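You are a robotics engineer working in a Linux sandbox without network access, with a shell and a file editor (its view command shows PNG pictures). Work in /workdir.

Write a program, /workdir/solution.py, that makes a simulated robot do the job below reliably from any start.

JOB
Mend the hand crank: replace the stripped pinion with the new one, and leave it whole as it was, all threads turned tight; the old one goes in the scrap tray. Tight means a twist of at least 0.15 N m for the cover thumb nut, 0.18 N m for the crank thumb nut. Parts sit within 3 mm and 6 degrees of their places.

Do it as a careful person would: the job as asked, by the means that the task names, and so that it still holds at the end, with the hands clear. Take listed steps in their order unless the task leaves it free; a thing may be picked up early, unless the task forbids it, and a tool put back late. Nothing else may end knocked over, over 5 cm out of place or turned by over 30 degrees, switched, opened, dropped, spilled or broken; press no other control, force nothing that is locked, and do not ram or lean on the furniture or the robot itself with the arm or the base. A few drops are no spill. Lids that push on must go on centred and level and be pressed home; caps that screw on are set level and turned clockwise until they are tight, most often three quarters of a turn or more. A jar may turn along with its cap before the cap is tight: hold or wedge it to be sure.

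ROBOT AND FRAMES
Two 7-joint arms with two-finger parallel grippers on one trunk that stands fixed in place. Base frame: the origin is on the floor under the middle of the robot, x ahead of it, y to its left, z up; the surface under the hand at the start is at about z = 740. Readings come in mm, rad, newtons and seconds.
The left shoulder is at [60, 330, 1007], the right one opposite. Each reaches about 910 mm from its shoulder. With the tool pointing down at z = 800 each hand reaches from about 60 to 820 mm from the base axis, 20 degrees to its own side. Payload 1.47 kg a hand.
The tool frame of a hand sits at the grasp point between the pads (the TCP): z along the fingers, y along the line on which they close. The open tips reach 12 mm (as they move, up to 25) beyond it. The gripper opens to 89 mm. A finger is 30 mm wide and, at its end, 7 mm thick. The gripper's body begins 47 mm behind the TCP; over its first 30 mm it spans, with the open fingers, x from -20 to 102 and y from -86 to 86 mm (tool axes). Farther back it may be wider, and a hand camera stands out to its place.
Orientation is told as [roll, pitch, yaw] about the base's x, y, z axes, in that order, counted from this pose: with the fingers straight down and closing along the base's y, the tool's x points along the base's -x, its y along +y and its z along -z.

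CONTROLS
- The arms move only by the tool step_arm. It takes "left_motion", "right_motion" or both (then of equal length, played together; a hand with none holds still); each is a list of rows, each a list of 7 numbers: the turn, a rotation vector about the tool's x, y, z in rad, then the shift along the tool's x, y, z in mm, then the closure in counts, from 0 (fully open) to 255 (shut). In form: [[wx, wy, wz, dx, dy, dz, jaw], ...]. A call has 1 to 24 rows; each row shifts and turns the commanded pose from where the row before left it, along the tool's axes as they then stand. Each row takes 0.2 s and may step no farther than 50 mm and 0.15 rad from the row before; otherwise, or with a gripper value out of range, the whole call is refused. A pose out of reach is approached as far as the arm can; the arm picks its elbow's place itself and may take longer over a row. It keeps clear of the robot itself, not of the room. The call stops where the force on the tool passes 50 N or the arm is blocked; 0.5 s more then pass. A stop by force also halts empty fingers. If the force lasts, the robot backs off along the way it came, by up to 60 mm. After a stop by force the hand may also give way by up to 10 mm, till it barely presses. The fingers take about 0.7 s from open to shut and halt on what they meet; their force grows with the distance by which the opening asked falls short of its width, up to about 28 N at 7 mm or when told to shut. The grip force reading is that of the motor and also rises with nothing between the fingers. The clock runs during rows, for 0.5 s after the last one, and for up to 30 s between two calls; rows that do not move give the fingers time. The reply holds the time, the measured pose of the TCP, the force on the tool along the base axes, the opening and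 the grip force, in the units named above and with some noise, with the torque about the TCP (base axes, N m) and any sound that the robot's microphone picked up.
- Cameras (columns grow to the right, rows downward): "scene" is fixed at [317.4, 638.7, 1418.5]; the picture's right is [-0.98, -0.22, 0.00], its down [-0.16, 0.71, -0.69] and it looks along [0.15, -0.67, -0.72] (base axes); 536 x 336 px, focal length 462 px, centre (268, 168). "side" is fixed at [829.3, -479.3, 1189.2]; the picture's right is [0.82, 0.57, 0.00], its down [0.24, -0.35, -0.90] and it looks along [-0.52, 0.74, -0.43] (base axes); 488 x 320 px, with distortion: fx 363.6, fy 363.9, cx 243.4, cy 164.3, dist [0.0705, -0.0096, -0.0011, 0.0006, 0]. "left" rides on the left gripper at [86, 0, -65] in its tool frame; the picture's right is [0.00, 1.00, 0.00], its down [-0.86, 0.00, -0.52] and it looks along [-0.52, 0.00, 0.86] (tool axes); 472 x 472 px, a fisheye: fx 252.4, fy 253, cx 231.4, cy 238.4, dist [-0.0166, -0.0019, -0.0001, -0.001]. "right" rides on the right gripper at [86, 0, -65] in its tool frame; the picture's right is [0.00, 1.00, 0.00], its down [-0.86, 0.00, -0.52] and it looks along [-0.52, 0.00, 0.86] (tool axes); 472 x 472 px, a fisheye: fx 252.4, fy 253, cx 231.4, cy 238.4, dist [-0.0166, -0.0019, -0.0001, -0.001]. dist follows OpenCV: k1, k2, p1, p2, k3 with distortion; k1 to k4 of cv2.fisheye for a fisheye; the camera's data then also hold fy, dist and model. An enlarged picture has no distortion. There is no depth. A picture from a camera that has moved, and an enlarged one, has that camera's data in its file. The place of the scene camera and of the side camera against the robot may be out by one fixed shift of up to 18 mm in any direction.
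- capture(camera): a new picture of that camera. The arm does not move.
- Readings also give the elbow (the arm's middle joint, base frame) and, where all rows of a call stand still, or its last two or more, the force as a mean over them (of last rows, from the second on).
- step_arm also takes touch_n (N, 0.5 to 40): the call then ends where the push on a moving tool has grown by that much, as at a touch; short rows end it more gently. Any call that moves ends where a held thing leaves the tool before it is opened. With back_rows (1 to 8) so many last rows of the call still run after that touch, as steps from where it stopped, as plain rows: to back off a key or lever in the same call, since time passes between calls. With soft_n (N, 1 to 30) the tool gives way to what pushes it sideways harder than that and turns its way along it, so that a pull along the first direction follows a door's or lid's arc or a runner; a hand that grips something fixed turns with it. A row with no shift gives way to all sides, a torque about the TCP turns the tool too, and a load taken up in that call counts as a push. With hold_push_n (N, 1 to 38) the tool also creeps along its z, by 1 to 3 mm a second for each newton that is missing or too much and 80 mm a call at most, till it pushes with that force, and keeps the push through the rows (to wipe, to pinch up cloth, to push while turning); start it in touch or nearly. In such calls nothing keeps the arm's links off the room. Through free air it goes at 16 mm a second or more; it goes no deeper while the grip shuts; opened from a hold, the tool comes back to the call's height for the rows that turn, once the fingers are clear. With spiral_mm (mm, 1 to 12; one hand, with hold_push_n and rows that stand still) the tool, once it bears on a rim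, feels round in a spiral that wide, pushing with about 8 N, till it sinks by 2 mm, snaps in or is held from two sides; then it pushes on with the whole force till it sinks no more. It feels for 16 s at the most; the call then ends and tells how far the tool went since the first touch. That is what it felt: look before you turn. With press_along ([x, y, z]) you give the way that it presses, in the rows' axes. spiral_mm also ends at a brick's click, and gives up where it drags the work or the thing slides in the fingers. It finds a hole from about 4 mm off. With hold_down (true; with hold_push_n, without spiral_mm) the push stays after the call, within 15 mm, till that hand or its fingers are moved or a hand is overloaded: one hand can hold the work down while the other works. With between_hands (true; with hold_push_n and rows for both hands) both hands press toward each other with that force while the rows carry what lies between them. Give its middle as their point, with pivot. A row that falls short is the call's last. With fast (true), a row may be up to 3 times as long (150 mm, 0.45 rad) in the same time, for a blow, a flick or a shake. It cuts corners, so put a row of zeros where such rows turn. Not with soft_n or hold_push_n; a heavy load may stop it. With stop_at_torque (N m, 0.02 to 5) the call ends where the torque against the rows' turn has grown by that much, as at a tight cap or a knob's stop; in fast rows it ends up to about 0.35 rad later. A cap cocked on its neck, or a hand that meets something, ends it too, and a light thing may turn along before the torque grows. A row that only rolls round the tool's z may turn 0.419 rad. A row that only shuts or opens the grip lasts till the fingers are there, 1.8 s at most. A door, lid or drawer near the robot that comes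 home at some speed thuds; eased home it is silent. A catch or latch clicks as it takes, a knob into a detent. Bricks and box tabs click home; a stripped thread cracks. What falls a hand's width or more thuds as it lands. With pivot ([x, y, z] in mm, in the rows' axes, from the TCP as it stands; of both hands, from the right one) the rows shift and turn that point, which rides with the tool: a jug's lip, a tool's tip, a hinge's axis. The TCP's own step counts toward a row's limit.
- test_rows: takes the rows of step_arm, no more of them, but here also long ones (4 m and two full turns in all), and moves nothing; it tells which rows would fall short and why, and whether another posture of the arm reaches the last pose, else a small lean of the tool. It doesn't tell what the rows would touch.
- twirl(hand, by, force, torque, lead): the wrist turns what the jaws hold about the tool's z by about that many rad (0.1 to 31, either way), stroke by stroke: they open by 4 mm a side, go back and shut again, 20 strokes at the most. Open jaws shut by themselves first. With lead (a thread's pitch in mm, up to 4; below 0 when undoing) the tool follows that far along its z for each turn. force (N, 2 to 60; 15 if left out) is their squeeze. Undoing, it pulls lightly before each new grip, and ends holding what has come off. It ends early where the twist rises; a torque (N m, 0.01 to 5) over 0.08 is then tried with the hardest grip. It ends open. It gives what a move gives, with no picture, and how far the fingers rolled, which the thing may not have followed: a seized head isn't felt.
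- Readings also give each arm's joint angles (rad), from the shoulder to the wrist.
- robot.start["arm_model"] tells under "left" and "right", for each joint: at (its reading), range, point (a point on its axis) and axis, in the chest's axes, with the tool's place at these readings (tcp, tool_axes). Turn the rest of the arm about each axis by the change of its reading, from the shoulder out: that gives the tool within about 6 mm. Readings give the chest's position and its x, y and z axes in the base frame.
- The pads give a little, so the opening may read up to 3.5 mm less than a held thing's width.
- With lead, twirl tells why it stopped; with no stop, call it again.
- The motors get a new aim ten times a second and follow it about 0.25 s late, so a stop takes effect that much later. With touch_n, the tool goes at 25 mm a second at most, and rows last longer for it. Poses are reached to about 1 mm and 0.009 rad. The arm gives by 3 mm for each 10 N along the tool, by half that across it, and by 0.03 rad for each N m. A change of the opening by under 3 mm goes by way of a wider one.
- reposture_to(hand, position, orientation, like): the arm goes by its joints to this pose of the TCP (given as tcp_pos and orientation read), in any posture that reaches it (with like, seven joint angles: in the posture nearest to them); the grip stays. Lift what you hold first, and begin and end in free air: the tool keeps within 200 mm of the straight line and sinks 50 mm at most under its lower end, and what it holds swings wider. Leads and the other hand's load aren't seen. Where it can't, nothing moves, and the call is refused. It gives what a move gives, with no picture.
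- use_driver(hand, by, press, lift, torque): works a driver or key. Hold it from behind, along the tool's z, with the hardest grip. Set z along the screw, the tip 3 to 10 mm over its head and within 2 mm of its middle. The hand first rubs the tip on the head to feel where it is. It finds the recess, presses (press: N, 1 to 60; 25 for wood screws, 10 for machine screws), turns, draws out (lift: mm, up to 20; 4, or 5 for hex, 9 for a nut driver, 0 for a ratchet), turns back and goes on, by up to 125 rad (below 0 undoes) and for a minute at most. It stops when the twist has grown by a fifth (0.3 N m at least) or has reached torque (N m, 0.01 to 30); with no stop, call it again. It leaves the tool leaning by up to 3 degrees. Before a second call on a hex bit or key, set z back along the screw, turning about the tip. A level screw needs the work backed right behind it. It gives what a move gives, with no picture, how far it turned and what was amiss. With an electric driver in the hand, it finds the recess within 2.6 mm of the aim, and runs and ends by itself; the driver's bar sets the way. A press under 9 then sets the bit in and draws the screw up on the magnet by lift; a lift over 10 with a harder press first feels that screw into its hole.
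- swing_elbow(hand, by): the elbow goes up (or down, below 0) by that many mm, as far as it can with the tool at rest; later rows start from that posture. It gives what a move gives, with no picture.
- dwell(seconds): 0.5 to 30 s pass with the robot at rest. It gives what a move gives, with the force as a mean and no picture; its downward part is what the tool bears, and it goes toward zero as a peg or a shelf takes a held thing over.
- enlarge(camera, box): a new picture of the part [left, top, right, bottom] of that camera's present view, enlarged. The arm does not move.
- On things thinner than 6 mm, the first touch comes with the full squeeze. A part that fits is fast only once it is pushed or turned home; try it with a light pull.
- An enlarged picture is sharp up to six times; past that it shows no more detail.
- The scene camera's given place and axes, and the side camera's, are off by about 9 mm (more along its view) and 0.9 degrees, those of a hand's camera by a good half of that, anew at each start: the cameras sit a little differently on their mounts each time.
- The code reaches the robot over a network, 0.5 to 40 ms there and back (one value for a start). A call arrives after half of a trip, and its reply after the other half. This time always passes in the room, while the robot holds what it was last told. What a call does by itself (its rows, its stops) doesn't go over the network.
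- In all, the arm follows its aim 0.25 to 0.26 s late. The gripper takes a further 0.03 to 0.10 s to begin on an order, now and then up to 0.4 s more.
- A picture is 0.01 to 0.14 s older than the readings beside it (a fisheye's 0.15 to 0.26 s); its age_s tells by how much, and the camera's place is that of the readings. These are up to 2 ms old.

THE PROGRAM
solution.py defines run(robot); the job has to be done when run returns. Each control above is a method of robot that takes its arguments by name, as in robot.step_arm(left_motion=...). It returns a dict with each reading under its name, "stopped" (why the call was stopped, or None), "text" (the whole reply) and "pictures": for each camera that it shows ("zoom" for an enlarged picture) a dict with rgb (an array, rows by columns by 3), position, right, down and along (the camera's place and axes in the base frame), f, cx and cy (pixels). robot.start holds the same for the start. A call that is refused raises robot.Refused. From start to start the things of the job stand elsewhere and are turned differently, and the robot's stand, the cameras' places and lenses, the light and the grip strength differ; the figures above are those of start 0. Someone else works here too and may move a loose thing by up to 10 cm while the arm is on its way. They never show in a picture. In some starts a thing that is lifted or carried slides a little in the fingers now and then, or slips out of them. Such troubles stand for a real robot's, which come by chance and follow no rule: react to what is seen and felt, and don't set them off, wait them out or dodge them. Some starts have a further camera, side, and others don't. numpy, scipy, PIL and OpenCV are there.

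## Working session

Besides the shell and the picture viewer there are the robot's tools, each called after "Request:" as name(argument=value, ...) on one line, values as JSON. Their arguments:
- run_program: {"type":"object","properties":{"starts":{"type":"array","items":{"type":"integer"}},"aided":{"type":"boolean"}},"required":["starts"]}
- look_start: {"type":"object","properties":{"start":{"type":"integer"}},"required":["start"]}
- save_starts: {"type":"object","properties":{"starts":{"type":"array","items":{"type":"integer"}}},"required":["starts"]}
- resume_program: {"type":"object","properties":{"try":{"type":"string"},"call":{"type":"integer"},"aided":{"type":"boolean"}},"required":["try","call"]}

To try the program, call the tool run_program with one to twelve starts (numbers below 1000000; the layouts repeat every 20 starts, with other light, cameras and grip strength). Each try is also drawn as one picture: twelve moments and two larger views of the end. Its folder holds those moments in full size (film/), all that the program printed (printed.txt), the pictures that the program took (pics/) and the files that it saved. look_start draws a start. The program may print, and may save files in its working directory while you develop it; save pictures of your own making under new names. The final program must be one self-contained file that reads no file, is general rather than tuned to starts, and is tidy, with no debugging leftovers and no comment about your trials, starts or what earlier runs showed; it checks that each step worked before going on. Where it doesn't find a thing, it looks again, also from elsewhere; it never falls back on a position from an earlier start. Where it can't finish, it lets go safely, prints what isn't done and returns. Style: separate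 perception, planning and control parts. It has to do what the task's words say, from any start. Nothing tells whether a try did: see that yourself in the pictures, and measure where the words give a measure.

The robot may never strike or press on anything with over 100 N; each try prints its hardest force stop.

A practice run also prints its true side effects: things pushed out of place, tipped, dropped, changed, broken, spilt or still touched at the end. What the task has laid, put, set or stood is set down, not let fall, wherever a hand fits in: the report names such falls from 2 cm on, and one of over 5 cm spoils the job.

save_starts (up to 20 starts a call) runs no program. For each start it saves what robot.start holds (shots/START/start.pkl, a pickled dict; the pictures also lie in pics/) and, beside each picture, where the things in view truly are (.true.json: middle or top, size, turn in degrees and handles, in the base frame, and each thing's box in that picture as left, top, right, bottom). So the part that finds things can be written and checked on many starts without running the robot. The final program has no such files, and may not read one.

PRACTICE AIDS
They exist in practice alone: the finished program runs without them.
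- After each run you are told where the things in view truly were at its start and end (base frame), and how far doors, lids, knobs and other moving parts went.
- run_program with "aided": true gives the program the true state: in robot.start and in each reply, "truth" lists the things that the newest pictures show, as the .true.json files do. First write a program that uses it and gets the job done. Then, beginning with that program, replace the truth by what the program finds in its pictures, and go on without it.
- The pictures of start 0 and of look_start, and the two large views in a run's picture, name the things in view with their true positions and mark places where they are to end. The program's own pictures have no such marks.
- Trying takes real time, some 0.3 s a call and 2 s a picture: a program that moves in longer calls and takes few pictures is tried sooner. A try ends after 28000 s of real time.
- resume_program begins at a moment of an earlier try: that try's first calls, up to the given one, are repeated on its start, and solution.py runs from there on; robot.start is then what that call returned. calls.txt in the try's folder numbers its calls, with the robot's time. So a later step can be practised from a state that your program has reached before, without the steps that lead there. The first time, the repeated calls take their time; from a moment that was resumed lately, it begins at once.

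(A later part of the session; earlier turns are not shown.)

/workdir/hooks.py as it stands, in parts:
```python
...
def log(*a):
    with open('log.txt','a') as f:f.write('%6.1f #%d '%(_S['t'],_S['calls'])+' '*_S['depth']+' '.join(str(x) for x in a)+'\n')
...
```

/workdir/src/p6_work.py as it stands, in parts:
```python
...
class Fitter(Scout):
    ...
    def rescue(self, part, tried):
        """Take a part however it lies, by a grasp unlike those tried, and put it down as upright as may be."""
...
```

Request:
run_program(starts=[60,61,63,64,67,68,73,74,75,78], aided=true)

```text
start 60: the program ran to its end; ended at 1894 s after 1296 calls; force stops 0; side effects: none; picture: runs/027_start60/film.png
truly, at the start (base frame, mm): hand crank body middle [464.0, 231.0, 796.0], turned -64.0 degrees; new pinion middle [500.0, 78.0, 760.0], turned 137.0 degrees; gear cover middle [469.0, 221.0, 793.0], turned -64.0 degrees; crank arm middle [453.0, 254.0, 843.0], turned -64.0 degrees; cover thumb nut middle [447.0, 172.0, 806.0], turned -64.0 degrees; cover thumb nut middle [521.0, 208.0, 806.0], turned -64.0 degrees; crank thumb nut middle [464.0, 232.0, 835.0], turned -64.0 degrees; scrap top [500.0, -89.0, 756.0], turned 104.0 degrees; scrap tray middle [500.0, -89.0, 763.0], turned 104.0 degrees; hand crank leaflet middle [725.0, 82.0, 873.0], turned -96.0 degrees; hand crank board middle [425.0, 90.0, 755.0], turned -90.0 degrees; red t-shirt middle [615.0, 625.0, 776.0]
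truly, at the end (base frame, mm): hand crank body middle [461.0, 232.0, 796.0], turned -65.0 degrees; large gear middle [461.0, 233.0, 795.0], turned -67.0 degrees; new pinion middle [481.0, 189.0, 786.0], turned -145.0 degrees; gear cover middle [466.0, 222.0, 793.0], turned -65.0 degrees; crank arm middle [450.0, 255.0, 843.0], turned -65.0 degrees; cover thumb nut middle [443.0, 173.0, 806.0], turned 70.0 degrees; cover thumb nut middle [517.0, 208.0, 806.0], turned 166.0 degrees; crank thumb nut middle [461.0, 232.0, 835.0], turned 149.0 degrees; stripped pinion middle [501.0, -89.0, 764.0], turned 14.0 degrees; scrap top [499.0, -89.0, 756.0], turned 104.0 degrees; hand crank board middle [424.0, 90.0, 755.0], turned -90.0 degrees; folded blue shorts middle [370.0, -622.0, 763.0], turned -90.0 degrees; folded blue shorts middle [356.0, -631.0, 747.0], turned -91.0 degrees; hand crank leaflet middle [725.0, 82.0, 873.0], turned -96.0 degrees; scrap tray middle [499.0, -89.0, 763.0], turned 104.0 degrees; blue shorts middle [596.0, -445.0, 771.0]

start 61: the program ran to its end; ended at 2896 s after 1773 calls; force stops 0; side effects: none; picture: runs/027_start61/film.png
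truly, at the start (base frame, mm): hand crank body middle [344.0, 102.0, 796.0], turned -74.0 degrees; new pinion middle [527.0, 5.0, 760.0], turned -40.0 degrees; gear cover middle [348.0, 91.0, 793.0], turned -74.0 degrees; crank arm middle [337.0, 127.0, 843.0], turned -74.0 degrees; cover thumb nut middle [317.0, 47.0, 806.0], turned -74.0 degrees; cover thumb nut middle [396.0, 70.0, 806.0], turned -74.0 degrees; crank thumb nut middle [344.0, 103.0, 835.0], turned -74.0 degrees; scrap top [370.0, -106.0, 756.0], turned -86.0 degrees; scrap tray middle [370.0, -106.0, 763.0], turned -86.0 degrees; hand crank board middle [425.0, 90.0, 755.0], turned -90.0 degrees; hand crank leaflet middle [727.0, 93.0, 873.0], turned -98.0 degrees
truly, at the end (base frame, mm): hand crank body middle [345.0, 101.0, 796.0], turned -74.0 degrees; large gear middle [344.0, 102.0, 795.0], turned -73.0 degrees; new pinion middle [609.0, 41.0, 748.0], turned -172.0 degrees; gear cover middle [489.0, 325.0, 769.0], turned -74.0 degrees; crank arm middle [406.0, 245.0, 782.0], turned -72.0 degrees; cover thumb nut middle [417.0, 5.0, 759.0], turned 158.0 degrees; cover thumb nut middle [471.0, 53.0, 759.0], turned 151.0 degrees; crank thumb nut middle [482.0, 154.0, 759.0], turned 129.0 degrees; stripped pinion middle [370.0, -105.0, 764.0], turned 4.0 degrees; scrap top [370.0, -106.0, 756.0], turned -86.0 degrees; hand crank board middle [425.0, 90.0, 755.0], turned -90.0 degrees; folded blue shorts middle [370.0, -622.0, 763.0], turned -90.0 degrees; folded blue shorts middle [356.0, -630.0, 747.0], turned -91.0 degrees; scrap tray middle [370.0, -106.0, 763.0], turned -86.0 degrees; hand crank leaflet middle [727.0, 93.0, 873.0], turned -98.0 degrees; blue shorts middle [596.0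, -445.0, 771.0]
Stopped: the hand can't get at the new pinion. Not done: putting on the new pinion; putting on the gear cover; putting on the cover thumb nut; putting on the cover thumb nut; putting on the crank arm; putting on the crank thumb nut; checking the crank.

start 63: the program ran to its end; ended at 2501 s after 1477 calls; force stops 0; side effects: none; picture: runs/027_start63/film.png
truly, at the start (base frame, mm): hand crank body middle [490.0, 309.0, 796.0], turned -115.0 degrees; new pinion middle [419.0, 3.0, 760.0], turned -56.0 degrees; gear cover middle [485.0, 299.0, 793.0], turned -115.0 degrees; crank arm middle [501.0, 333.0, 843.0], turned -115.0 degrees; cover thumb nut middle [434.0, 286.0, 806.0], turned -115.0 degrees; cover thumb nut middle [508.0, 251.0, 806.0], turned -115.0 degrees; crank thumb nut middle [490.0, 310.0, 835.0], turned -115.0 degrees; scrap top [314.0, -38.0, 756.0], turned -165.0 degrees; scrap tray middle [314.0, -38.0, 763.0], turned -165.0 degrees; hand crank leaflet middle [721.0, 217.0, 873.0], turned -87.0 degrees; hand crank board middle [425.0, 190.0, 755.0], turned -90.0 degrees; red t-shirt middle [615.0, 725.0, 776.0]; cream mending basket middle [610.0, 724.0, 770.0], turned -90.0 degrees; blue shorts middle [596.0, -345.0, 771.0]; grey mending basket middle [610.0, -344.0, 770.0], turned -90.0 degrees
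truly, at the end (base frame, mm): hand crank body middle [489.0, 310.0, 796.0], turned -115.0 degrees; large gear middle [490.0, 311.0, 795.0], turned -115.0 degrees; new pinion middle [419.0, 3.0, 760.0], turned -56.0 degrees; gear cover middle [485.0, 299.0, 793.0], turned -115.0 degrees; crank arm middle [441.0, 437.0, 782.0], turned -115.0 degrees; cover thumb nut middle [433.0, 286.0, 806.0], turned -115.0 degrees; cover thumb nut middle [612.0, 189.0, 747.0], turned -158.0 degrees; crank thumb nut middle [404.0, 344.0, 759.0], turned 114.0 degrees; scrap top [314.0, -38.0, 756.0], turned -165.0 degrees; hand crank board middle [425.0, 190.0, 755.0], turned -90.0 degrees; folded blue shorts middle [370.0, -522.0, 763.0], turned -90.0 degrees; folded blue shorts middle [356.0, -531.0, 747.0], turned -91.0 degrees; hand crank leaflet middle [721.0, 217.0, 873.0], turned -87.0 degrees; cream mending basket middle [610.0, 724.0, 770.0], turned -90.0 degrees
Stopped: the hand can't get at the cover thumb nut. Not done: taking off the cover thumb nut; taking off the cover thumb nut; taking off the gear cover; scrapping the stripped pinion; putting on the new pinion; putting on the gear cover; putting on the cover thumb nut; putting on the cover thumb nut; putting on the crank arm; putting on the crank thumb nut; checking the crank.

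start 64: the program ran to its end; ended at 776 s after 551 calls; force stops 0; side effects: none; picture: runs/027_start64/film.png
truly, at the start (base frame, mm): hand crank body middle [642.0, 98.0, 796.0], turned -76.0 degrees; new pinion middle [657.0, -46.0, 760.0], turned 118.0 degrees; gear cover middle [645.0, 87.0, 793.0], turned -76.0 degrees; crank arm middle [636.0, 123.0, 843.0], turned -76.0 degrees; cover thumb nut middle [613.0, 44.0, 806.0], turned -76.0 degrees; cover thumb nut middle [693.0, 64.0, 806.0], turned -76.0 degrees; crank thumb nut middle [642.0, 99.0, 835.0], turned -76.0 degrees; scrap top [469.0, -93.0, 756.0], turned 180.0 degrees; scrap tray middle [469.0, -93.0, 763.0], turned 180.0 degrees; hand crank board middle [575.0, 140.0, 755.0], turned -90.0 degrees
truly, at the end (base frame, mm): hand crank body middle [642.0, 97.0, 796.0], turned -76.0 degrees; large gear middle [641.0, 98.0, 795.0], turned -76.0 degrees; new pinion middle [657.0, -46.0, 760.0], turned 118.0 degrees; gear cover middle [645.0, 86.0, 793.0], turned -76.0 degrees; crank arm middle [522.0, 201.0, 782.0], turned -97.0 degrees; cover thumb nut middle [613.0, 43.0, 806.0], turned -76.0 degrees; cover thumb nut middle [675.0, 67.0, 812.0], turned -108.0 degrees; crank thumb nut middle [538.0, 70.0, 759.0], turned 148.0 degrees; scrap top [469.0, -93.0, 756.0], turned 180.0 degrees; hand crank board middle [575.0, 140.0, 755.0], turned -90.0 degrees; hand crank leaflet middle [859.0, 126.0, 873.0], turned -94.0 degrees; folded blue shorts middle [520.0, -572.0, 763.0], turned -90.0 degrees; folded blue shorts middle [506.0, -581.0, 747.0], turned -91.0 degrees; scrap tray middle [469.0, -93.0, 763.0], turned 180.0 degrees
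Stopped: the hand can't get at the cover thumb nut. Not done: taking off the cover thumb nut; taking off the cover thumb nut; taking off the gear cover; scrapping the stripped pinion; putting on the new pinion; putting on the gear cover; putting on the cover thumb nut; putting on the cover thumb nut; putting on the crank arm; putting on the crank thumb nut; checking the crank.

start 67: the program ran to its end; ended at 1600 s after 1074 calls; force stops 0; side effects: none; picture: runs/027_start67/film.png
truly, at the start (base frame, mm): hand crank body middle [631.0, 141.0, 796.0], turned -96.0 degrees; new pinion middle [696.0, 261.0, 760.0], turned -60.0 degrees; gear cover middle [630.0, 130.0, 793.0], turned -96.0 degrees; crank arm middle [633.0, 167.0, 843.0], turned -96.0 degrees; cover thumb nut middle [585.0, 100.0, 806.0], turned -96.0 degrees; cover thumb nut middle [667.0, 92.0, 806.0], turned -96.0 degrees; crank thumb nut middle [631.0, 142.0, 835.0], turned -96.0 degrees; scrap top [505.0, -50.0, 756.0], turned -90.0 degrees; scrap tray middle [505.0, -50.0, 763.0], turned -90.0 degrees; hand crank board middle [575.0, 240.0, 755.0], turned -90.0 degrees
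truly, at the end (base frame, mm): hand crank body middle [630.0, 143.0, 796.0], turned -96.0 degrees; large gear middle [630.0, 144.0, 795.0], turned -96.0 degrees; new pinion middle [625.0, 96.0, 786.0], turned 24.0 degrees; gear cover middle [629.0, 132.0, 793.0], turned -96.0 degrees; crank arm middle [633.0, 169.0, 843.0], turned -98.0 degrees; cover thumb nut middle [585.0, 103.0, 806.0], turned -2.0 degrees; cover thumb nut middle [666.0, 94.0, 806.0], turned -98.0 degrees; crank thumb nut middle [630.0, 144.0, 835.0], turned 102.0 degrees; stripped pinion middle [505.0, -50.0, 764.0], turned 160.0 degrees; scrap top [505.0, -49.0, 756.0], turned -90.0 degrees; hand crank board middle [575.0, 241.0, 755.0], turned -90.0 degrees; hand crank leaflet middle [878.0, 228.0, 873.0], turned -79.0 degrees; scrap tray middle [505.0, -49.0, 763.0], turned -90.0 degrees; folded blue shorts middle [520.0, -472.0, 763.0], turned -90.0 degrees; folded blue shorts middle [506.0, -481.0, 747.0], turned -91.0 degrees

start 68: the program ran to its end; ended at 1578 s after 1133 calls; force stops 0; side effects: none; picture: runs/027_start68/film.png
truly, at the start (base frame, mm): hand crank body middle [450.0, 217.0, 796.0], turned -87.0 degrees; new pinion middle [463.0, -4.0, 760.0], turned 178.0 degrees; gear cover middle [451.0, 206.0, 793.0], turned -87.0 degrees; crank arm middle [449.0, 243.0, 843.0], turned -87.0 degrees; cover thumb nut middle [412.0, 170.0, 806.0], turned -87.0 degrees; cover thumb nut middle [494.0, 174.0, 806.0], turned -87.0 degrees; crank thumb nut middle [450.0, 218.0, 835.0], turned -87.0 degrees; scrap top [392.0, -100.0, 756.0], turned -90.0 degrees; scrap tray middle [392.0, -100.0, 763.0], turned -90.0 degrees; blue shorts middle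 [646.0, -345.0, 771.0]; hand crank board middle [462.0, 190.0, 755.0], turned -90.0 degrees; grey mending basket middle [660.0, -344.0, 770.0], turned -90.0 degrees; hand crank leaflet middle [731.0, 201.0, 873.0], turned -90.0 degrees
truly, at the end (base frame, mm): hand crank body middle [449.0, 216.0, 796.0], turned -88.0 degrees; new pinion middle [451.0, 169.0, 786.0], turned 172.0 degrees; gear cover middle [449.0, 204.0, 793.0], turned -88.0 degrees; crank arm middle [448.0, 242.0, 843.0], turned -88.0 degrees; cover thumb nut middle [410.0, 169.0, 806.0], turned 112.0 degrees; cover thumb nut middle [492.0, 173.0, 806.0], turned 148.0 degrees; crank thumb nut middle [449.0, 217.0, 835.0], turned -135.0 degrees; stripped pinion middle [393.0, -100.0, 764.0], turned -20.0 degrees; scrap top [392.0, -100.0, 756.0], turned -90.0 degrees; hand crank board middle [462.0, 190.0, 755.0], turned -90.0 degrees; hand crank leaflet middle [731.0, 201.0, 873.0], turned -90.0 degrees; folded blue shorts middle [420.0, -522.0, 763.0], turned -90.0 degrees; folded blue shorts middle [406.0, -530.0, 747.0], turned -91.0 degrees; scrap tray middle [392.0, -100.0, 763.0], turned -90.0 degrees

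start 73: the program ran to its end; ended at 1607 s after 1146 calls; force stops 0; side effects: none; picture: runs/027_start73/film.png
truly, at the start (base frame, mm): hand crank body middle [415.0, 15.0, 796.0], turned -64.0 degrees; new pinion middle [530.0, -123.0, 760.0], turned 124.0 degrees; gear cover middle [420.0, 5.0, 793.0], turned -64.0 degrees; crank arm middle [403.0, 39.0, 843.0], turned -64.0 degrees; cover thumb nut middle [398.0, -43.0, 806.0], turned -64.0 degrees; cover thumb nut middle [471.0, -7.0, 806.0], turned -64.0 degrees; crank thumb nut middle [414.0, 16.0, 835.0], turned -64.0 degrees; scrap top [445.0, -178.0, 756.0], turned -77.0 degrees; scrap tray middle [445.0, -178.0, 763.0], turned -77.0 degrees; hand crank board middle [475.0, 40.0, 755.0], turned -90.0 degrees; blue shorts middle [646.0, -495.0, 771.0]; grey mending basket middle [660.0, -494.0, 770.0], turned -90.0 degrees; hand crank leaflet middle [785.0, 21.0, 873.0], turned -89.0 degrees
truly, at the end (base frame, mm): hand crank body middle [414.0, 16.0, 796.0], turned -64.0 degrees; new pinion middle [434.0, -26.0, 786.0], turned 116.0 degrees; gear cover middle [419.0, 5.0, 793.0], turned -64.0 degrees; crank arm middle [403.0, 39.0, 843.0], turned -65.0 degrees; cover thumb nut middle [397.0, -43.0, 806.0], turned -129.0 degrees; cover thumb nut middle [470.0, -7.0, 806.0], turned 132.0 degrees; crank thumb nut middle [414.0, 16.0, 835.0], turned 117.0 degrees; stripped pinion middle [446.0, -177.0, 764.0], turned 22.0 degrees; scrap top [445.0, -178.0, 756.0], turned -77.0 degrees; hand crank board middle [475.0, 40.0, 755.0], turned -90.0 degrees; scrap tray middle [445.0, -178.0, 763.0], turned -77.0 degrees; folded blue shorts middle [420.0, -672.0, 763.0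], turned -90.0 degrees; folded blue shorts middle [406.0, -680.0, 747.0], turned -91.0 degrees; hand crank leaflet middle [785.0, 21.0, 873.0], turned -89.0 degrees; blue shorts middle [646.0, -495.0, 771.0]

start 74: the program ran to its end; ended at 1690 s after 1026 calls; force stops 0; side effects: none; picture: runs/027_start74/film.png
truly, at the start (base frame, mm): hand crank body middle [391.0, 36.0, 796.0], turned -85.0 degrees; new pinion middle [558.0, 115.0, 760.0], turned 89.0 degrees; gear cover middle [392.0, 25.0, 793.0], turned -85.0 degrees; crank arm middle [389.0, 62.0, 843.0], turned -85.0 degrees; cover thumb nut middle [354.0, -12.0, 806.0], turned -85.0 degrees; cover thumb nut middle [436.0, -5.0, 806.0], turned -85.0 degrees; crank thumb nut middle [391.0, 37.0, 835.0], turned -85.0 degrees; scrap top [361.0, -126.0, 756.0], turned 161.0 degrees; scrap tray middle [361.0, -126.0, 763.0], turned 161.0 degrees; hand crank board middle [475.0, 40.0, 755.0], turned -90.0 degrees; hand crank leaflet middle [781.0, 68.0, 873.0], turned -101.0 degrees
truly, at the end (base frame, mm): hand crank body middle [392.0, 37.0, 796.0], turned -85.0 degrees; large gear middle [391.0, 37.0, 795.0], turned -85.0 degrees; new pinion middle [558.0, 115.0, 760.0], turned 89.0 degrees; gear cover middle [392.0, 25.0, 793.0], turned -85.0 degrees; crank arm middle [504.0, -54.0, 782.0], turned -87.0 degrees; cover thumb nut middle [167.0, 22.0, 53.0], turned -127.0 degrees; cover thumb nut middle [463.0, 91.0, 759.0], turned 136.0 degrees; crank thumb nut middle [505.0, 69.0, 759.0], turned 138.0 degrees; scrap top [361.0, -126.0, 756.0], turned 161.0 degrees; scrap tray middle [361.0, -126.0, 763.0], turned 161.0 degrees; hand crank board middle [475.0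, 40.0, 755.0], turned -90.0 degrees; folded blue shorts middle [420.0, -672.0, 763.0], turned -90.0 degrees; folded blue shorts middle [406.0, -680.0, 747.0], turned -91.0 degrees; blue shorts middle [646.0, -495.0, 771.0]
Stopped: the hand can't get at the cover thumb nut. Not done: taking off the cover thumb nut; taking off the gear cover; scrapping the stripped pinion; putting on the new pinion; putting on the gear cover; putting on the cover thumb nut; putting on the cover thumb nut; putting on the crank arm; putting on the crank thumb nut; checking the crank.

start 75: the program ran to its end; ended at 316 s after 223 calls; force stops 0; side effects: none; picture: runs/027_start75/film.png
truly, at the start (base frame, mm): hand crank body middle [478.0, 265.0, 796.0], turned -110.0 degrees; new pinion middle [322.0, 52.0, 760.0], turned -29.0 degrees; gear cover middle [474.0, 254.0, 793.0], turned -110.0 degrees; crank arm middle [487.0, 290.0, 843.0], turned -110.0 degrees; cover thumb nut middle [424.0, 236.0, 806.0], turned -110.0 degrees; cover thumb nut middle [502.0, 209.0, 806.0], turned -110.0 degrees; crank thumb nut middle [478.0, 266.0, 835.0], turned -110.0 degrees; scrap top [478.0, 16.0, 756.0], turned 124.0 degrees; scrap tray middle [478.0, 16.0, 763.0], turned 124.0 degrees; hand crank board middle [425.0, 190.0, 755.0], turned -90.0 degrees; hand crank leaflet middle [732.0, 179.0, 873.0], turned -80.0 degrees
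truly, at the end (base frame, mm): hand crank body middle [478.0, 265.0, 796.0], turned -110.0 degrees; new pinion middle [322.0, 52.0, 760.0], turned -29.0 degrees; gear cover middle [474.0, 254.0, 793.0], turned -110.0 degrees; crank arm middle [487.0, 291.0, 842.0], turned -110.0 degrees; cover thumb nut middle [424.0, 236.0, 806.0], turned -110.0 degrees; cover thumb nut middle [502.0, 209.0, 806.0], turned -110.0 degrees; crank thumb nut middle [437.0, 391.0, 759.0], turned 180.0 degrees; scrap top [478.0, 16.0, 756.0], turned 124.0 degrees; hand crank board middle [425.0, 190.0, 755.0], turned -90.0 degrees; folded blue shorts middle [370.0, -522.0, 763.0], turned -90.0 degrees; folded blue shorts middle [356.0, -531.0, 747.0], turned -91.0 degrees; hand crank leaflet middle [732.0, 179.0, 873.0], turned -80.0 degrees; scrap tray middle [478.0, 16.0, 763.0], turned 124.0 degrees
Stopped: the crank thumb nut can't be put down. Not done: taking off the crank thumb nut; taking off the crank arm; taking off the cover thumb nut; taking off the cover thumb nut; taking off the gear cover; scrapping the stripped pinion; putting on the new pinion; putting on the gear cover; putting on the cover thumb nut; putting on the cover thumb nut; putting on the crank arm; putting on the crank thumb nut; checking the crank.

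start 78: the program ran to its end; ended at 1415 s after 944 calls; force stops 0; side effects: none; picture: runs/027_start78/film.png
truly, at the start (base frame, mm): hand crank body middle [415.0, 145.0, 796.0], turned -82.0 degrees; new pinion middle [533.0, 142.0, 760.0], turned 14.0 degrees; gear cover middle [416.0, 134.0, 793.0], turned -82.0 degrees; crank arm middle [411.0, 171.0, 843.0], turned -82.0 degrees; cover thumb nut middle [380.0, 95.0, 806.0], turned -82.0 degrees; cover thumb nut middle [461.0, 107.0, 806.0], turned -82.0 degrees; crank thumb nut middle [414.0, 146.0, 835.0], turned -82.0 degrees; scrap top [388.0, -110.0, 756.0], turned -25.0 degrees; scrap tray middle [388.0, -110.0, 763.0], turned -25.0 degrees; hand crank board middle [425.0, 140.0, 755.0], turned -90.0 degrees; hand crank leaflet middle [718.0, 169.0, 873.0], turned -83.0 degrees; red t-shirt middle [615.0, 676.0, 776.0]; blue shorts middle [596.0, -395.0, 771.0]; cream mending basket middle [610.0, 674.0, 770.0], turned -90.0 degrees; grey mending basket middle [610.0, -394.0, 770.0], turned -90.0 degrees
truly, at the end (base frame, mm): hand crank body middle [414.0, 144.0, 796.0], turned -82.0 degrees; large gear middle [414.0, 145.0, 795.0], turned -82.0 degrees; new pinion middle [421.0, 98.0, 786.0], turned 38.0 degrees; gear cover middle [416.0, 133.0, 793.0], turned -82.0 degrees; crank arm middle [451.0, 377.0, 782.0], turned -107.0 degrees; cover thumb nut middle [610.0, 150.0, 747.0], turned 96.0 degrees; cover thumb nut middle [517.0, 38.0, 759.0], turned 141.0 degrees; crank thumb nut middle [518.0, 246.0, 759.0], turned 142.0 degrees; stripped pinion middle [387.0, -111.0, 764.0], turned -98.0 degrees; scrap top [388.0, -110.0, 756.0], turned -25.0 degrees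; hand crank board middle [425.0, 140.0, 755.0], turned -90.0 degrees; hand crank leaflet middle [718.0, 169.0, 873.0], turned -83.0 degrees; folded blue shorts middle [370.0, -572.0, 763.0], turned -90.0 degrees; folded blue shorts middle [356.0, -580.0, 747.0], turned -91.0 degrees; scrap tray middle [388.0, -110.0, 763.0], turned -25.0 degrees; blue shorts middle [596.0, -395.0, 771.0]
Stopped: the hand can't get at the cover thumb nut. Not done: putting on the cover thumb nut; putting on the cover thumb nut; putting on the crank arm; putting on the crank thumb nut; checking the crank.
```

```bash
cd /workdir; rm -rf runs/027*/pics; cat > ev.sh <<'E'
#!/bin/bash
# events of a run
for d in runs/$1*; do [ -f $d/log.txt ] || continue; echo "== $d $(tail -1 $d/log.txt | cut -c1-40) $(head -c 70 $d/printed.txt)"; grep -h '!!\|CHAOS\|REFUSED\|CRASH\|find_tumbled\|> rescue\|= False\|> straighten' $d/log.txt | grep -v "< lift\|Lost chaos\|check_hold\|straighten\|not seen to stand" | sed 's/  */ /g; s/< find_tumbled/ft/; s/ thumb//; s/^ *[0-9.]* //; s/ = (.*//; s/\.[0-9] / /g; s/\. / /g; s/> rescue.*/rescue/; s/ | .*//' | awk '/ft v/{if($0~/m=(0\.[0-3]|-)/){n++;next}} {if(n)printf "(%d misses) ",n;n=0;printf "%s%s",($0~/CHAOS|!!/?"\n":"; "),$0} END{print ""}' | sed 's/ft \(v[0-9]*\) [A-Z_]* \[[^]]*\]/\1/g; s/CHAOS drop //' | cut -c1-${2:-400}; done
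E
./ev.sh 027
```

```text
== runs/027_start60 1894.1 #1296 END cpu 234 

#116 crank nut row 15/40 (424 218 838; #141 v23 H16 m=0.73 err 1 tilt 179/180 z7; #141 rescue; #183 v30 H3 m=0.88 err 1 tilt 90/90 z14; #183 rescue
#216 crank arm row 0/6 (464 230 854; #242 v40 H22 m=0.82 err 2 tilt 87/87 z13; #242 rescue
#464 gear cover row 1/8 (459 256 854(2 misses) ; #515 v84 H88 m=0.79 err 1 tilt 41/42 z66; #515 rescue
#581 new pinion row 4/5 (487 166 814; #608 v101 H16 m=0.85 err 1 tilt 93/90 z12; #608 rescue
#614 !! rescue Lost the new pinion was not caught in recover/rescue; #639 v107 H3 m=0.81 err 1 tilt 91/90 z12; #639 rescue
#707 gear cover row 8/9 (460 252 854; #731 v124 H88 m=0.80 err 0 tilt 41/41 z68; #731 rescue
#799 cover nut row 3/5 (443 137 824; #824 v141 H3 m=0.80 err 1 tilt 90/90 z13; #824 rescue; #874 < press_on = False
#967 cover nut row 3/7 (520 285 811; #995 v166 H3 m=0.77 err 1 tilt 180/180 z7; #995 rescue
#1125 crank arm row 17/23 (418 236 853; #1149 v189 H47 m=0.81 err 2 tilt 87/87 z13; #1149 rescue
== runs/027_start61 2896.4 #1773 END cpu 740 Stopped: the hand can't get at the new pinion. Not done: putting on th

#113 crank nut row 4/6 (418 132 825; #138 v23 H3 m=0.89 err 1 tilt 1/0 z7
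#152 crank arm row 5/7 (394 184 811; #179 v31 H24 m=0.85 err 1 tilt 5/4 z30; #179 rescue
#358 cover nut row 5/7 (415 4 809; #384 v61 H3 m=0.86 err 0 tilt 0/0 z7
#454 new pinion row 7/8 (378 48 824(3 misses) ; #518 v92 H58 m=0.43 err 294 tilt 64/180 z-4(1 misses) ; #544 v100 H88 m=0.40 err 270 tilt 63/180 z-4; #556 v104 H58 m=0.54 err 228 tilt 123/180 z-4(3 misses) ; #611 v120 H36 m=0.47 err 247 tilt 122/180 z-4; #623 v124 H22 m=0.46 err 294 tilt 85/180 z-4; #638 v128 H36 m=0.46 err 295 tilt 102/180 z-4(1 misses) ; #650 rescue
#658 !! rescue Lost the new pinion was not caught in recover/rescue(1 misses) ; #694 v142 H58 m=0.49 err 234 tilt 90/180 z-4(1 misses) ; #718 v150 H58 m=0.43 err 232 tilt 122/180 z-4(2 misses) ; #758 v162 H58 m=0.43 err 293 tilt 80/180 z-4(6 misses) ; #837 rescue
#845 !! rescue Lost the new pinion was not caught in recover/rescue(1 misses) ; #884 v196 H60 m=0.41 err 253 tilt 102/180 z-4; #896 v200 H36 m=0.40 err 239 tilt 113/180 z-4; #909 v204 H88 m=0.41 err 282 tilt 8/180 z-4; #921 v208 H58 m=0.43 err 246 tilt 56/180 z-4(9 misses) ; #1060 v250 H60 m=0.56 err 239 tilt 90/180 z-4; #1072 v254 H36 m=0.55 err 249 tilt 123/180 z-4; #1085 v258 H88 m=0.41 err 278
#1211 !! rescue Lost the new pinion was not caught in recover/rescue(1 misses) ; #1248 v304 H60 m=0.46 err 232 tilt 90/180 z-4(1 misses) ; #1272 v312 H60 m=0.56 err 220 tilt 107/180 z-4(1 misses) ; #1299 v320 H14 m=0.58 err 217 tilt 121/180 z-4; #1312 v324 H88 m=0.53 err 301 tilt 119/180 z-4; #1325 v328 H24 m=0.41 err 307 tilt 118/180 z-4(5 misses) ; #1391 rescue
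#1399 !! rescue Lost the new pinion was not caught in recover/rescue(1 misses) ; #1437 v358 H36 m=0.47 err 246 tilt 118/180 z-4(1 misses) ; #1462 v366 H58 m=0.54 err 230 tilt 61/180 z-4; #1477 v370 H20 m=0.42 err 253 tilt 90/180 z-4(1 misses) ; #1502 v378 H36 m=0.44 err 258 tilt 71/180 z-4(6 misses) ; #1581 rescue
#1589 !! rescue Lost the new pinion was not caught in recover/rescue(1 misses) ; #1626 v412 H60 m=0.41 err 223 tilt 92/180 z-4(1 misses) ; #1651 v420 H42 m=0.51 err 242 tilt 55/180 z-4; #1666 v424 H60 m=0.42 err 252 tilt 119/180 z-4(1 misses) ; #1692 v432 H58 m=0.46 err 277 tilt 94/180 z-4; #1707 v436 H88 m=0.40 err 288 tilt 71/180 z-4(3 misses) ; #1759 v452 H22 m=0.42 err 240 tilt 70/180 z-4(1 mi
#1771 !! rescue Failure the hand can't get at the new pinion in recover/rescue
== runs/027_start63 2500.9 #1477 END cpu 735 Stopped: the hand can't get at the cover thumb nut. Not done: taking o

#114 crank nut row 4/5 (409 337 823; #139 v23 H3 m=0.87 err 1 tilt 1/0 z7
#153 crank arm row 6/7 (434 413 797; #179 v31 H3 m=0.79 err 1 tilt 4/4 z30
#253 cover nut row 9/40 (512 232 823(2 misses) ; #303 v55 H88 m=0.51 err 86 tilt 111/0 z54(1 misses) ; #330 v63 H16 m=0.54 err 108 tilt 112/0 z54(1 misses) ; #358 v71 H88 m=0.45 err 112 tilt 82/0 z54(2 misses) ; #397 v83 H24 m=0.48 err 119 tilt 60/0 z54(2 misses) ; #424 rescue
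#433 !! rescue Lost the cover nut was not caught in recover/rescue; #456 v97 H58 m=0.59 err 90 tilt 118/0 z54; #468 v101 H88 m=0.44 err 88 tilt 75/0 z54; #480 v105 H58 m=0.49 err 99 tilt 101/0 z54(4 misses) ; #545 v125 H24 m=0.41 err 115 tilt 125/0 z54(4 misses) ; #596 rescue
#604 !! rescue Lost the cover nut was not caught in recover/rescue; #629 v147 H88 m=0.53 err 87 tilt 113/0 z54; #641 v151 H88 m=0.40 err 19 tilt 9/0 z54; #653 v155 H58 m=0.40 err 85 tilt 106/0 z54; #665 v159 H88 m=0.44 err 92 tilt 85/0 z54(2 misses) ; #708 v171 H16 m=0.44 err 171 tilt 107/0 z-5(1 misses) ; #733 v179 H47 m=0.47 err 111 tilt 58/0 z54(3 misses) ; #773 rescue
#781 !! rescue Lost the cover nut was not caught in recover/rescue; #806 v197 H88 m=0.58 err 85 tilt 113/0 z54(1 misses) ; #830 v205 H58 m=0.42 err 73 tilt 83/0 z54; #842 v209 H88 m=0.42 err 109 tilt 86/0 z54(2 misses) ; #885 v221 H16 m=0.46 err 113 tilt 107/0 z54(1 misses) ; #909 v229 H47 m=0.43 err 102 tilt 90/0 z54(2 misses) ; #949 v241 H47 m=0.44 err 132 tilt 60/0 z54; #949 rescue
#957 !! rescue Lost the cover nut was not caught in recover/rescue; #982 v247 H60 m=0.53 err 85 tilt 115/0 z54(1 misses) ; #1006 v255 H58 m=0.42 err 80 tilt 20/0 z54; #1018 v259 H88 m=0.45 err 108 tilt 86/0 z54(2 misses) ; #1061 v271 H16 m=0.46 err 119 tilt 58/0 z54(1 misses) ; #1085 v279 H47 m=0.43 err 111 tilt 61/0 z54(1 misses) ; #1112 v287 H47 m=0.41 err 130 tilt 102/0 z54(1 misses) ; #1124 re
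#1132 !! rescue Lost the cover nut was not caught in recover/rescue; #1157 v297 H88 m=0.53 err 88 tilt 112/0 z54(1 misses) ; #1181 v305 H58 m=0.41 err 77 tilt 78/0 z54(3 misses) ; #1236 v321 H16 m=0.50 err 119 tilt 59/0 z54(1 misses) ; #1260 v329 H47 m=0.52 err 112 tilt 59/0 z54; #1275 v333 H61 m=0.40 err 57 tilt 84/0 z54; #1287 v337 H47 m=0.40 err 130 tilt 102/0 z54(1 misses) ; #1299 rescue
#1307 !! rescue Lost the cover nut was not caught in recover/rescue; #1332 v347 H88 m=0.51 err 87 tilt 113/0 z54(1 misses) ; #1356 v355 H58 m=0.42 err 81 tilt 125/0 z54; #1368 v359 H88 m=0.43 err 111 tilt 83/0 z54(2 misses) ; #1411 v371 H16 m=0.44 err 121 tilt 94/0 z54(1 misses) ; #1435 v379 H47 m=0.42 err 101 tilt 90/0 z54(1 misses) ; #1463 v387 H61 m=0.43 err 58 tilt 82/0 z54(1 misses) ; #1475 r
#1475 !! rescue Failure the hand can't get at the cover nut in recover/rescue
== runs/027_start64  776.1 #551 END cpu 141 Stopped: the hand can't get at the cover thumb nut. Not done: taking o

#145 crank arm row 1/7 (623 105 854; #170 v27 H47 m=0.77 err 2 tilt 85/87 z13; #170 rescue
#382 cover nut row 0/8 (691 62 835; #406 v59 H88 m=0.42 err 47 tilt 17/90 z60(1 misses) ; #430 v67 H88 m=0.57 err 3 tilt 125/90 z60; #442 v71 H88 m=0.40 err 21 tilt 114/0 z54(1 misses) ; #470 v79 H58 m=0.60 err 42 tilt 80/90 z60(1 misses) ; #496 v87 H47 m=0.42 err 28 tilt 12/90 z60(2 misses) ; #537 v99 H47 m=0.53 err 104 tilt 88/90 z60(1 misses) ; #549 rescue
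#549 !! rescue Failure the hand can't get at the cover nut in recover/rescue
== runs/027_start67 1600.2 #1074 END cpu 193 

#113 crank nut row 3/6 (576 140 852; #138 v23 H58 m=0.86 err 0 tilt 42/42 z11; #138 rescue
#146 !! lift Lost a part slipped out of the fingers in recover/rescue/lift; #170 v29 H61 m=0.88 err 1 tilt 42/42 z11; #170 rescue
#202 crank arm row 0/6 (630 143 854; #226 v39 H24 m=0.77 err 2 tilt 87/87 z13; #226 rescue
#319 cover nut row 5/7 (564 136 834; #345 v57 H3 m=0.89 err 1 tilt 1/0 z7
#418 cover nut row 3/6 (529 128 820; #443 v73 H14 m=0.85 err 1 tilt 1/0 z7
#456 gear cover row 1/12 (630 167 854(2 misses) ; #505 v89 H88 m=0.77 err 1 tilt 29/29 z64; #505 rescue
#540 stripped pinion row 3/11 (593 57 821; #565 v100 H16 m=0.68 err 2 tilt 5/0 z8
#614 !! slide_on Lost a part slipped out of the fingers in fit/bring/slide_on; #637 v115 H3 m=0.76 err 1 tilt 1/0 z8
#683 gear cover row 4/12 (632 329 790; #707 v130 H16 m=0.78 err 1 tilt 12/12 z27; #707 rescue
== runs/027_start68 1577.5 #1133 END cpu 160 

#113 crank nut row 3/6 (502 241 851; #138 v23 H3 m=0.79 err 0 tilt 179/180 z7; #138 rescue
#174 crank arm row 5/7 (378 152 827; #199 v32 H61 m=0.82 err 2 tilt 5/4 z30
#273 cover nut row 3/4 (540 218 820; #298 v48 H3 m=0.87 err 0 tilt 0/0 z7
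#371 cover nut row 4/5 (450 92 810; #396 v64 H3 m=0.86 err 0 tilt 1/0 z7
#409 gear cover row 5/12 (453 336 829; #436 v72 H24 m=0.79 err 1 tilt 15/15 z30; #436 rescue
#471 stripped pinion row 5/11 (423 48 792; #496 v83 H3 m=0.63 err 1 tilt 1/0 z8; #519 < set_down = False
#554 new pinion row 1/8 (461 17 778; #579 v100 H3 m=0.76 err 1 tilt 1/0 z8; #638 < press_on = False; #646 < press_on = False; #651 < press_on = False; #665 < press_on = False
#784 cover nut row 0/5 (547 225 794; #809 v136 H3 m=0.88 err 0 tilt 1/0 z7
#907 !! reach_for Lost the hand can't get at the crank arm in fit/bring/take/reach_for; #929 v157 H61 m=0.83 err 1 tilt 5/4 z30; #929 rescue
#938 crank arm row 2/4 (371 77 796; #963 v163 H16 m=0.82 err 1 tilt 4/4 z30
#1013 crank nut row 0/10 (534 405 782; #1037 v178 H3 m=0.88 err 0 tilt 0/0 z7
== runs/027_start73 1607.0 #1146 END cpu 171 

#115 crank nut row 4/6 (474 60 825; #140 v23 H3 m=0.89 err 0 tilt 1/0 z7
#154 crank arm row 2/7 (457 28 854; #179 v31 H61 m=0.86 err 2 tilt 116/116 z13; #179 rescue; #219 v38 H3 m=0.81 err 1 tilt 4/4 z30
#378 cover nut row 4/8 (418 44 854(2 misses) ; #428 v74 H88 m=0.88 err 1 tilt 0/0 z54; #428 rescue
#488 stripped pinion row 0/10 (433 -26 821(1 misses) ; #525 v93 H36 m=0.46 err 15 tilt 162/0 z34; #537 v97 H58 m=0.40 err 36 tilt 121/0 z34; #552 v101 H22 m=0.51 err 122 tilt 63/0 z34; #565 v105 H88 m=0.72 err 2 tilt 5/0 z34
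#675 cover nut row 1/9 (421 125 788; #699 v132 H3 m=0.88 err 1 tilt 45/45 z10; #699 rescue
#827 cover nut row 0/5 (552 18 778; #852 v156 H3 m=0.84 err 0 tilt 1/0 z7
#989 crank nut row 4/10 (454 46 843; #1013 v184 H3 m=0.88 err 1 tilt 90/90 z14; #1013 rescue; #1051 v190 H3 m=0.87 err 1 tilt 1/0 z7
== runs/027_start74 1690.1 #1026 END cpu 429 Stopped: the hand can't get at the cover thumb nut. Not done: taking o

#140 crank arm row 6/7 (491 -56 825; #165 v27 H3 m=0.76 err 1 tilt 4/4 z30
#239 cover nut row 4/6 (461 86 810; #264 v43 H3 m=0.89 err 1 tilt 0/0 z7
#337 cover nut row 4/8 (366 84 851(6 misses) ; #437 v83 H88 m=0.43 err 98 tilt 96/0 z7(7 misses) ; #550 v117 H47 m=0.42 err 45 tilt 86/0 z7(3 misses) ; #603 v133 H88 m=0.49 err 52 tilt 92/0 z7(5 misses) ; #669 rescue
#680 !! rescue Lost the cover nut was not caught in recover/rescue; #704 v159 H60 m=0.46 err 64 tilt 90/0 z7(1 misses) ; #731 v167 H58 m=0.41 err 90 tilt 69/0 z7(9 misses) ; #849 rescue
#857 !! rescue Lost the cover nut was not caught in recover/rescue; #880 v209 H60 m=0.46 err 79 tilt 81/0 z7(1 misses) ; #907 v217 H58 m=0.42 err 82 tilt 87/0 z7; #919 v221 H47 m=0.41 err 52 tilt 80/0 z7(8 misses) ; #1024 rescue
#1024 !! rescue Failure the hand can't get at the cover nut in recover/rescue
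== runs/027_start75  316.1 #223 END cpu 33 Stopped: the crank thumb nut can't be put down. Not done: taking off t

#115 crank nut row 1/6 (461 269 854(1 misses) ; #152 v27 H47 m=0.84 err 4 tilt 1/180 z54; #152 rescue; #168 < set_down = False; #175 < set_down = False; #182 < set_down = False; #189 < set_down = False
#189 !! park Failure the crank nut can't be put down in recover/rescue/park; #196 < set_down = False; #203 < set_down = False; #211 < set_down = False; #219 < set_down = False
#219 !! park Failure the crank nut can't be put down in give_up/park
== runs/027_start78 1414.6 #944 END cpu 266 Stopped: the hand can't get at the cover thumb nut. Not done: putting 

#113 crank nut row 1/7 (406 163 886(2 misses) ; #162 v31 H88 m=0.90 err 0 tilt 3/3 z78; #162 rescue
#195 crank arm row 6/7 (342 43 826; #220 v41 H61 m=0.82 err 2 tilt 88/87 z13; #220 rescue; #265 v49 H3 m=0.83 err 1 tilt 4/4 z30
#424 cover nut row 2/5 (396 58 824; #449 v77 H16 m=0.83 err 1 tilt 62/63 z12; #449 rescue
#485 gear cover row 3/7 (389 214 854; #510 v87 H36 m=0.77 err 1 tilt 23/23 z37; #510 rescue
#546 stripped pinion row 5/9 (402 -18 792; #571 v98 H3 m=0.62 err 1 tilt 2/0 z8
#619 new pinion row 3/6 (477 119 824; #646 v113 H3 m=0.77 err 1 tilt 1/0 z8
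#692 !! slide_on Lost a part slipped out of the fingers in fit/bring/slide_on; #716 v128 H3 m=0.80 err 1 tilt 0/0 z17; #745 < press_on = False
#772 cover nut row 6/7 (388 76 830(7 misses) ; #887 v171 H58 m=0.54 err 105 tilt 116/0 z7(2 misses) ; #927 v183 H47 m=0.50 err 106 tilt 90/0 z7; #942 v187 H16 m=0.50 err 146 tilt 80/0 z7; #942 rescue
#942 !! rescue Failure the hand can't get at the cover nut in recover/rescue
```

```bash
cd /workdir && ls && wc -l src/* && cat cfg.json && cat build.sh && ls runs | tail -30 && df -h . && free -m
```

```text
arm.py
base.py
build.sh
cal.pkl
cal17.pkl
cases
cfg.json
collect1.py
collect2.py
dev.py
e1.py
e2.py
ev.sh
exp.py
exp1.py
f1.py
f2.py
fitm.py
hooks.py
lg.sh
mont.py
pics
prm.pkl
prm1.pkl
prog.py
rg.sh
runs
shots
show.sh
solution.py
src
src_v1
start0
sum.py
sv.py
t1.py
t10.py
t11.py
t12.py
t13.py
t14.py
t2.py
t3.py
t4.py
t5.py
t6.py
t7.py
t8.py
t9.py
tum.py
v
   80 src/p1_head.py
  241 src/p2_model.py
  354 src/p3_vision.py
  114 src/p3b_tumbled.py
  319 src/p4_plan.py
  178 src/p5_hand.py
  608 src/p6_work.py
 1894 total
{"chaos":0.7,"until":1700}
#!/bin/bash
cd /workdir; cat $(LC_ALL=C ls src/p*.py) > solution.py; [ "$1" = final ] || cat hooks.py >> solution.py; python3 -c "import solution" && wc -l solution.py
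023_start27
024_start21
024_start26
024_start27
025_start29
025_start30
025_start31
025_start32
026_start40
026_start41
026_start42
026_start43
026_start44
026_start45
026_start46
026_start47
026_start48
026_start53
026_start54
026_start55
027_start60
027_start61
027_start63
027_start64
027_start67
027_start68
027_start73
027_start74
027_start75
027_start78
Filesystem      Size  Used Avail Use% Mounted on
/dev/vda        252G  3.6G   78G   5% /
               total        used        free      shared  buff/cache   available
Mem:            3987         386        3487          13         366        3600
Swap:              0           0           0
```

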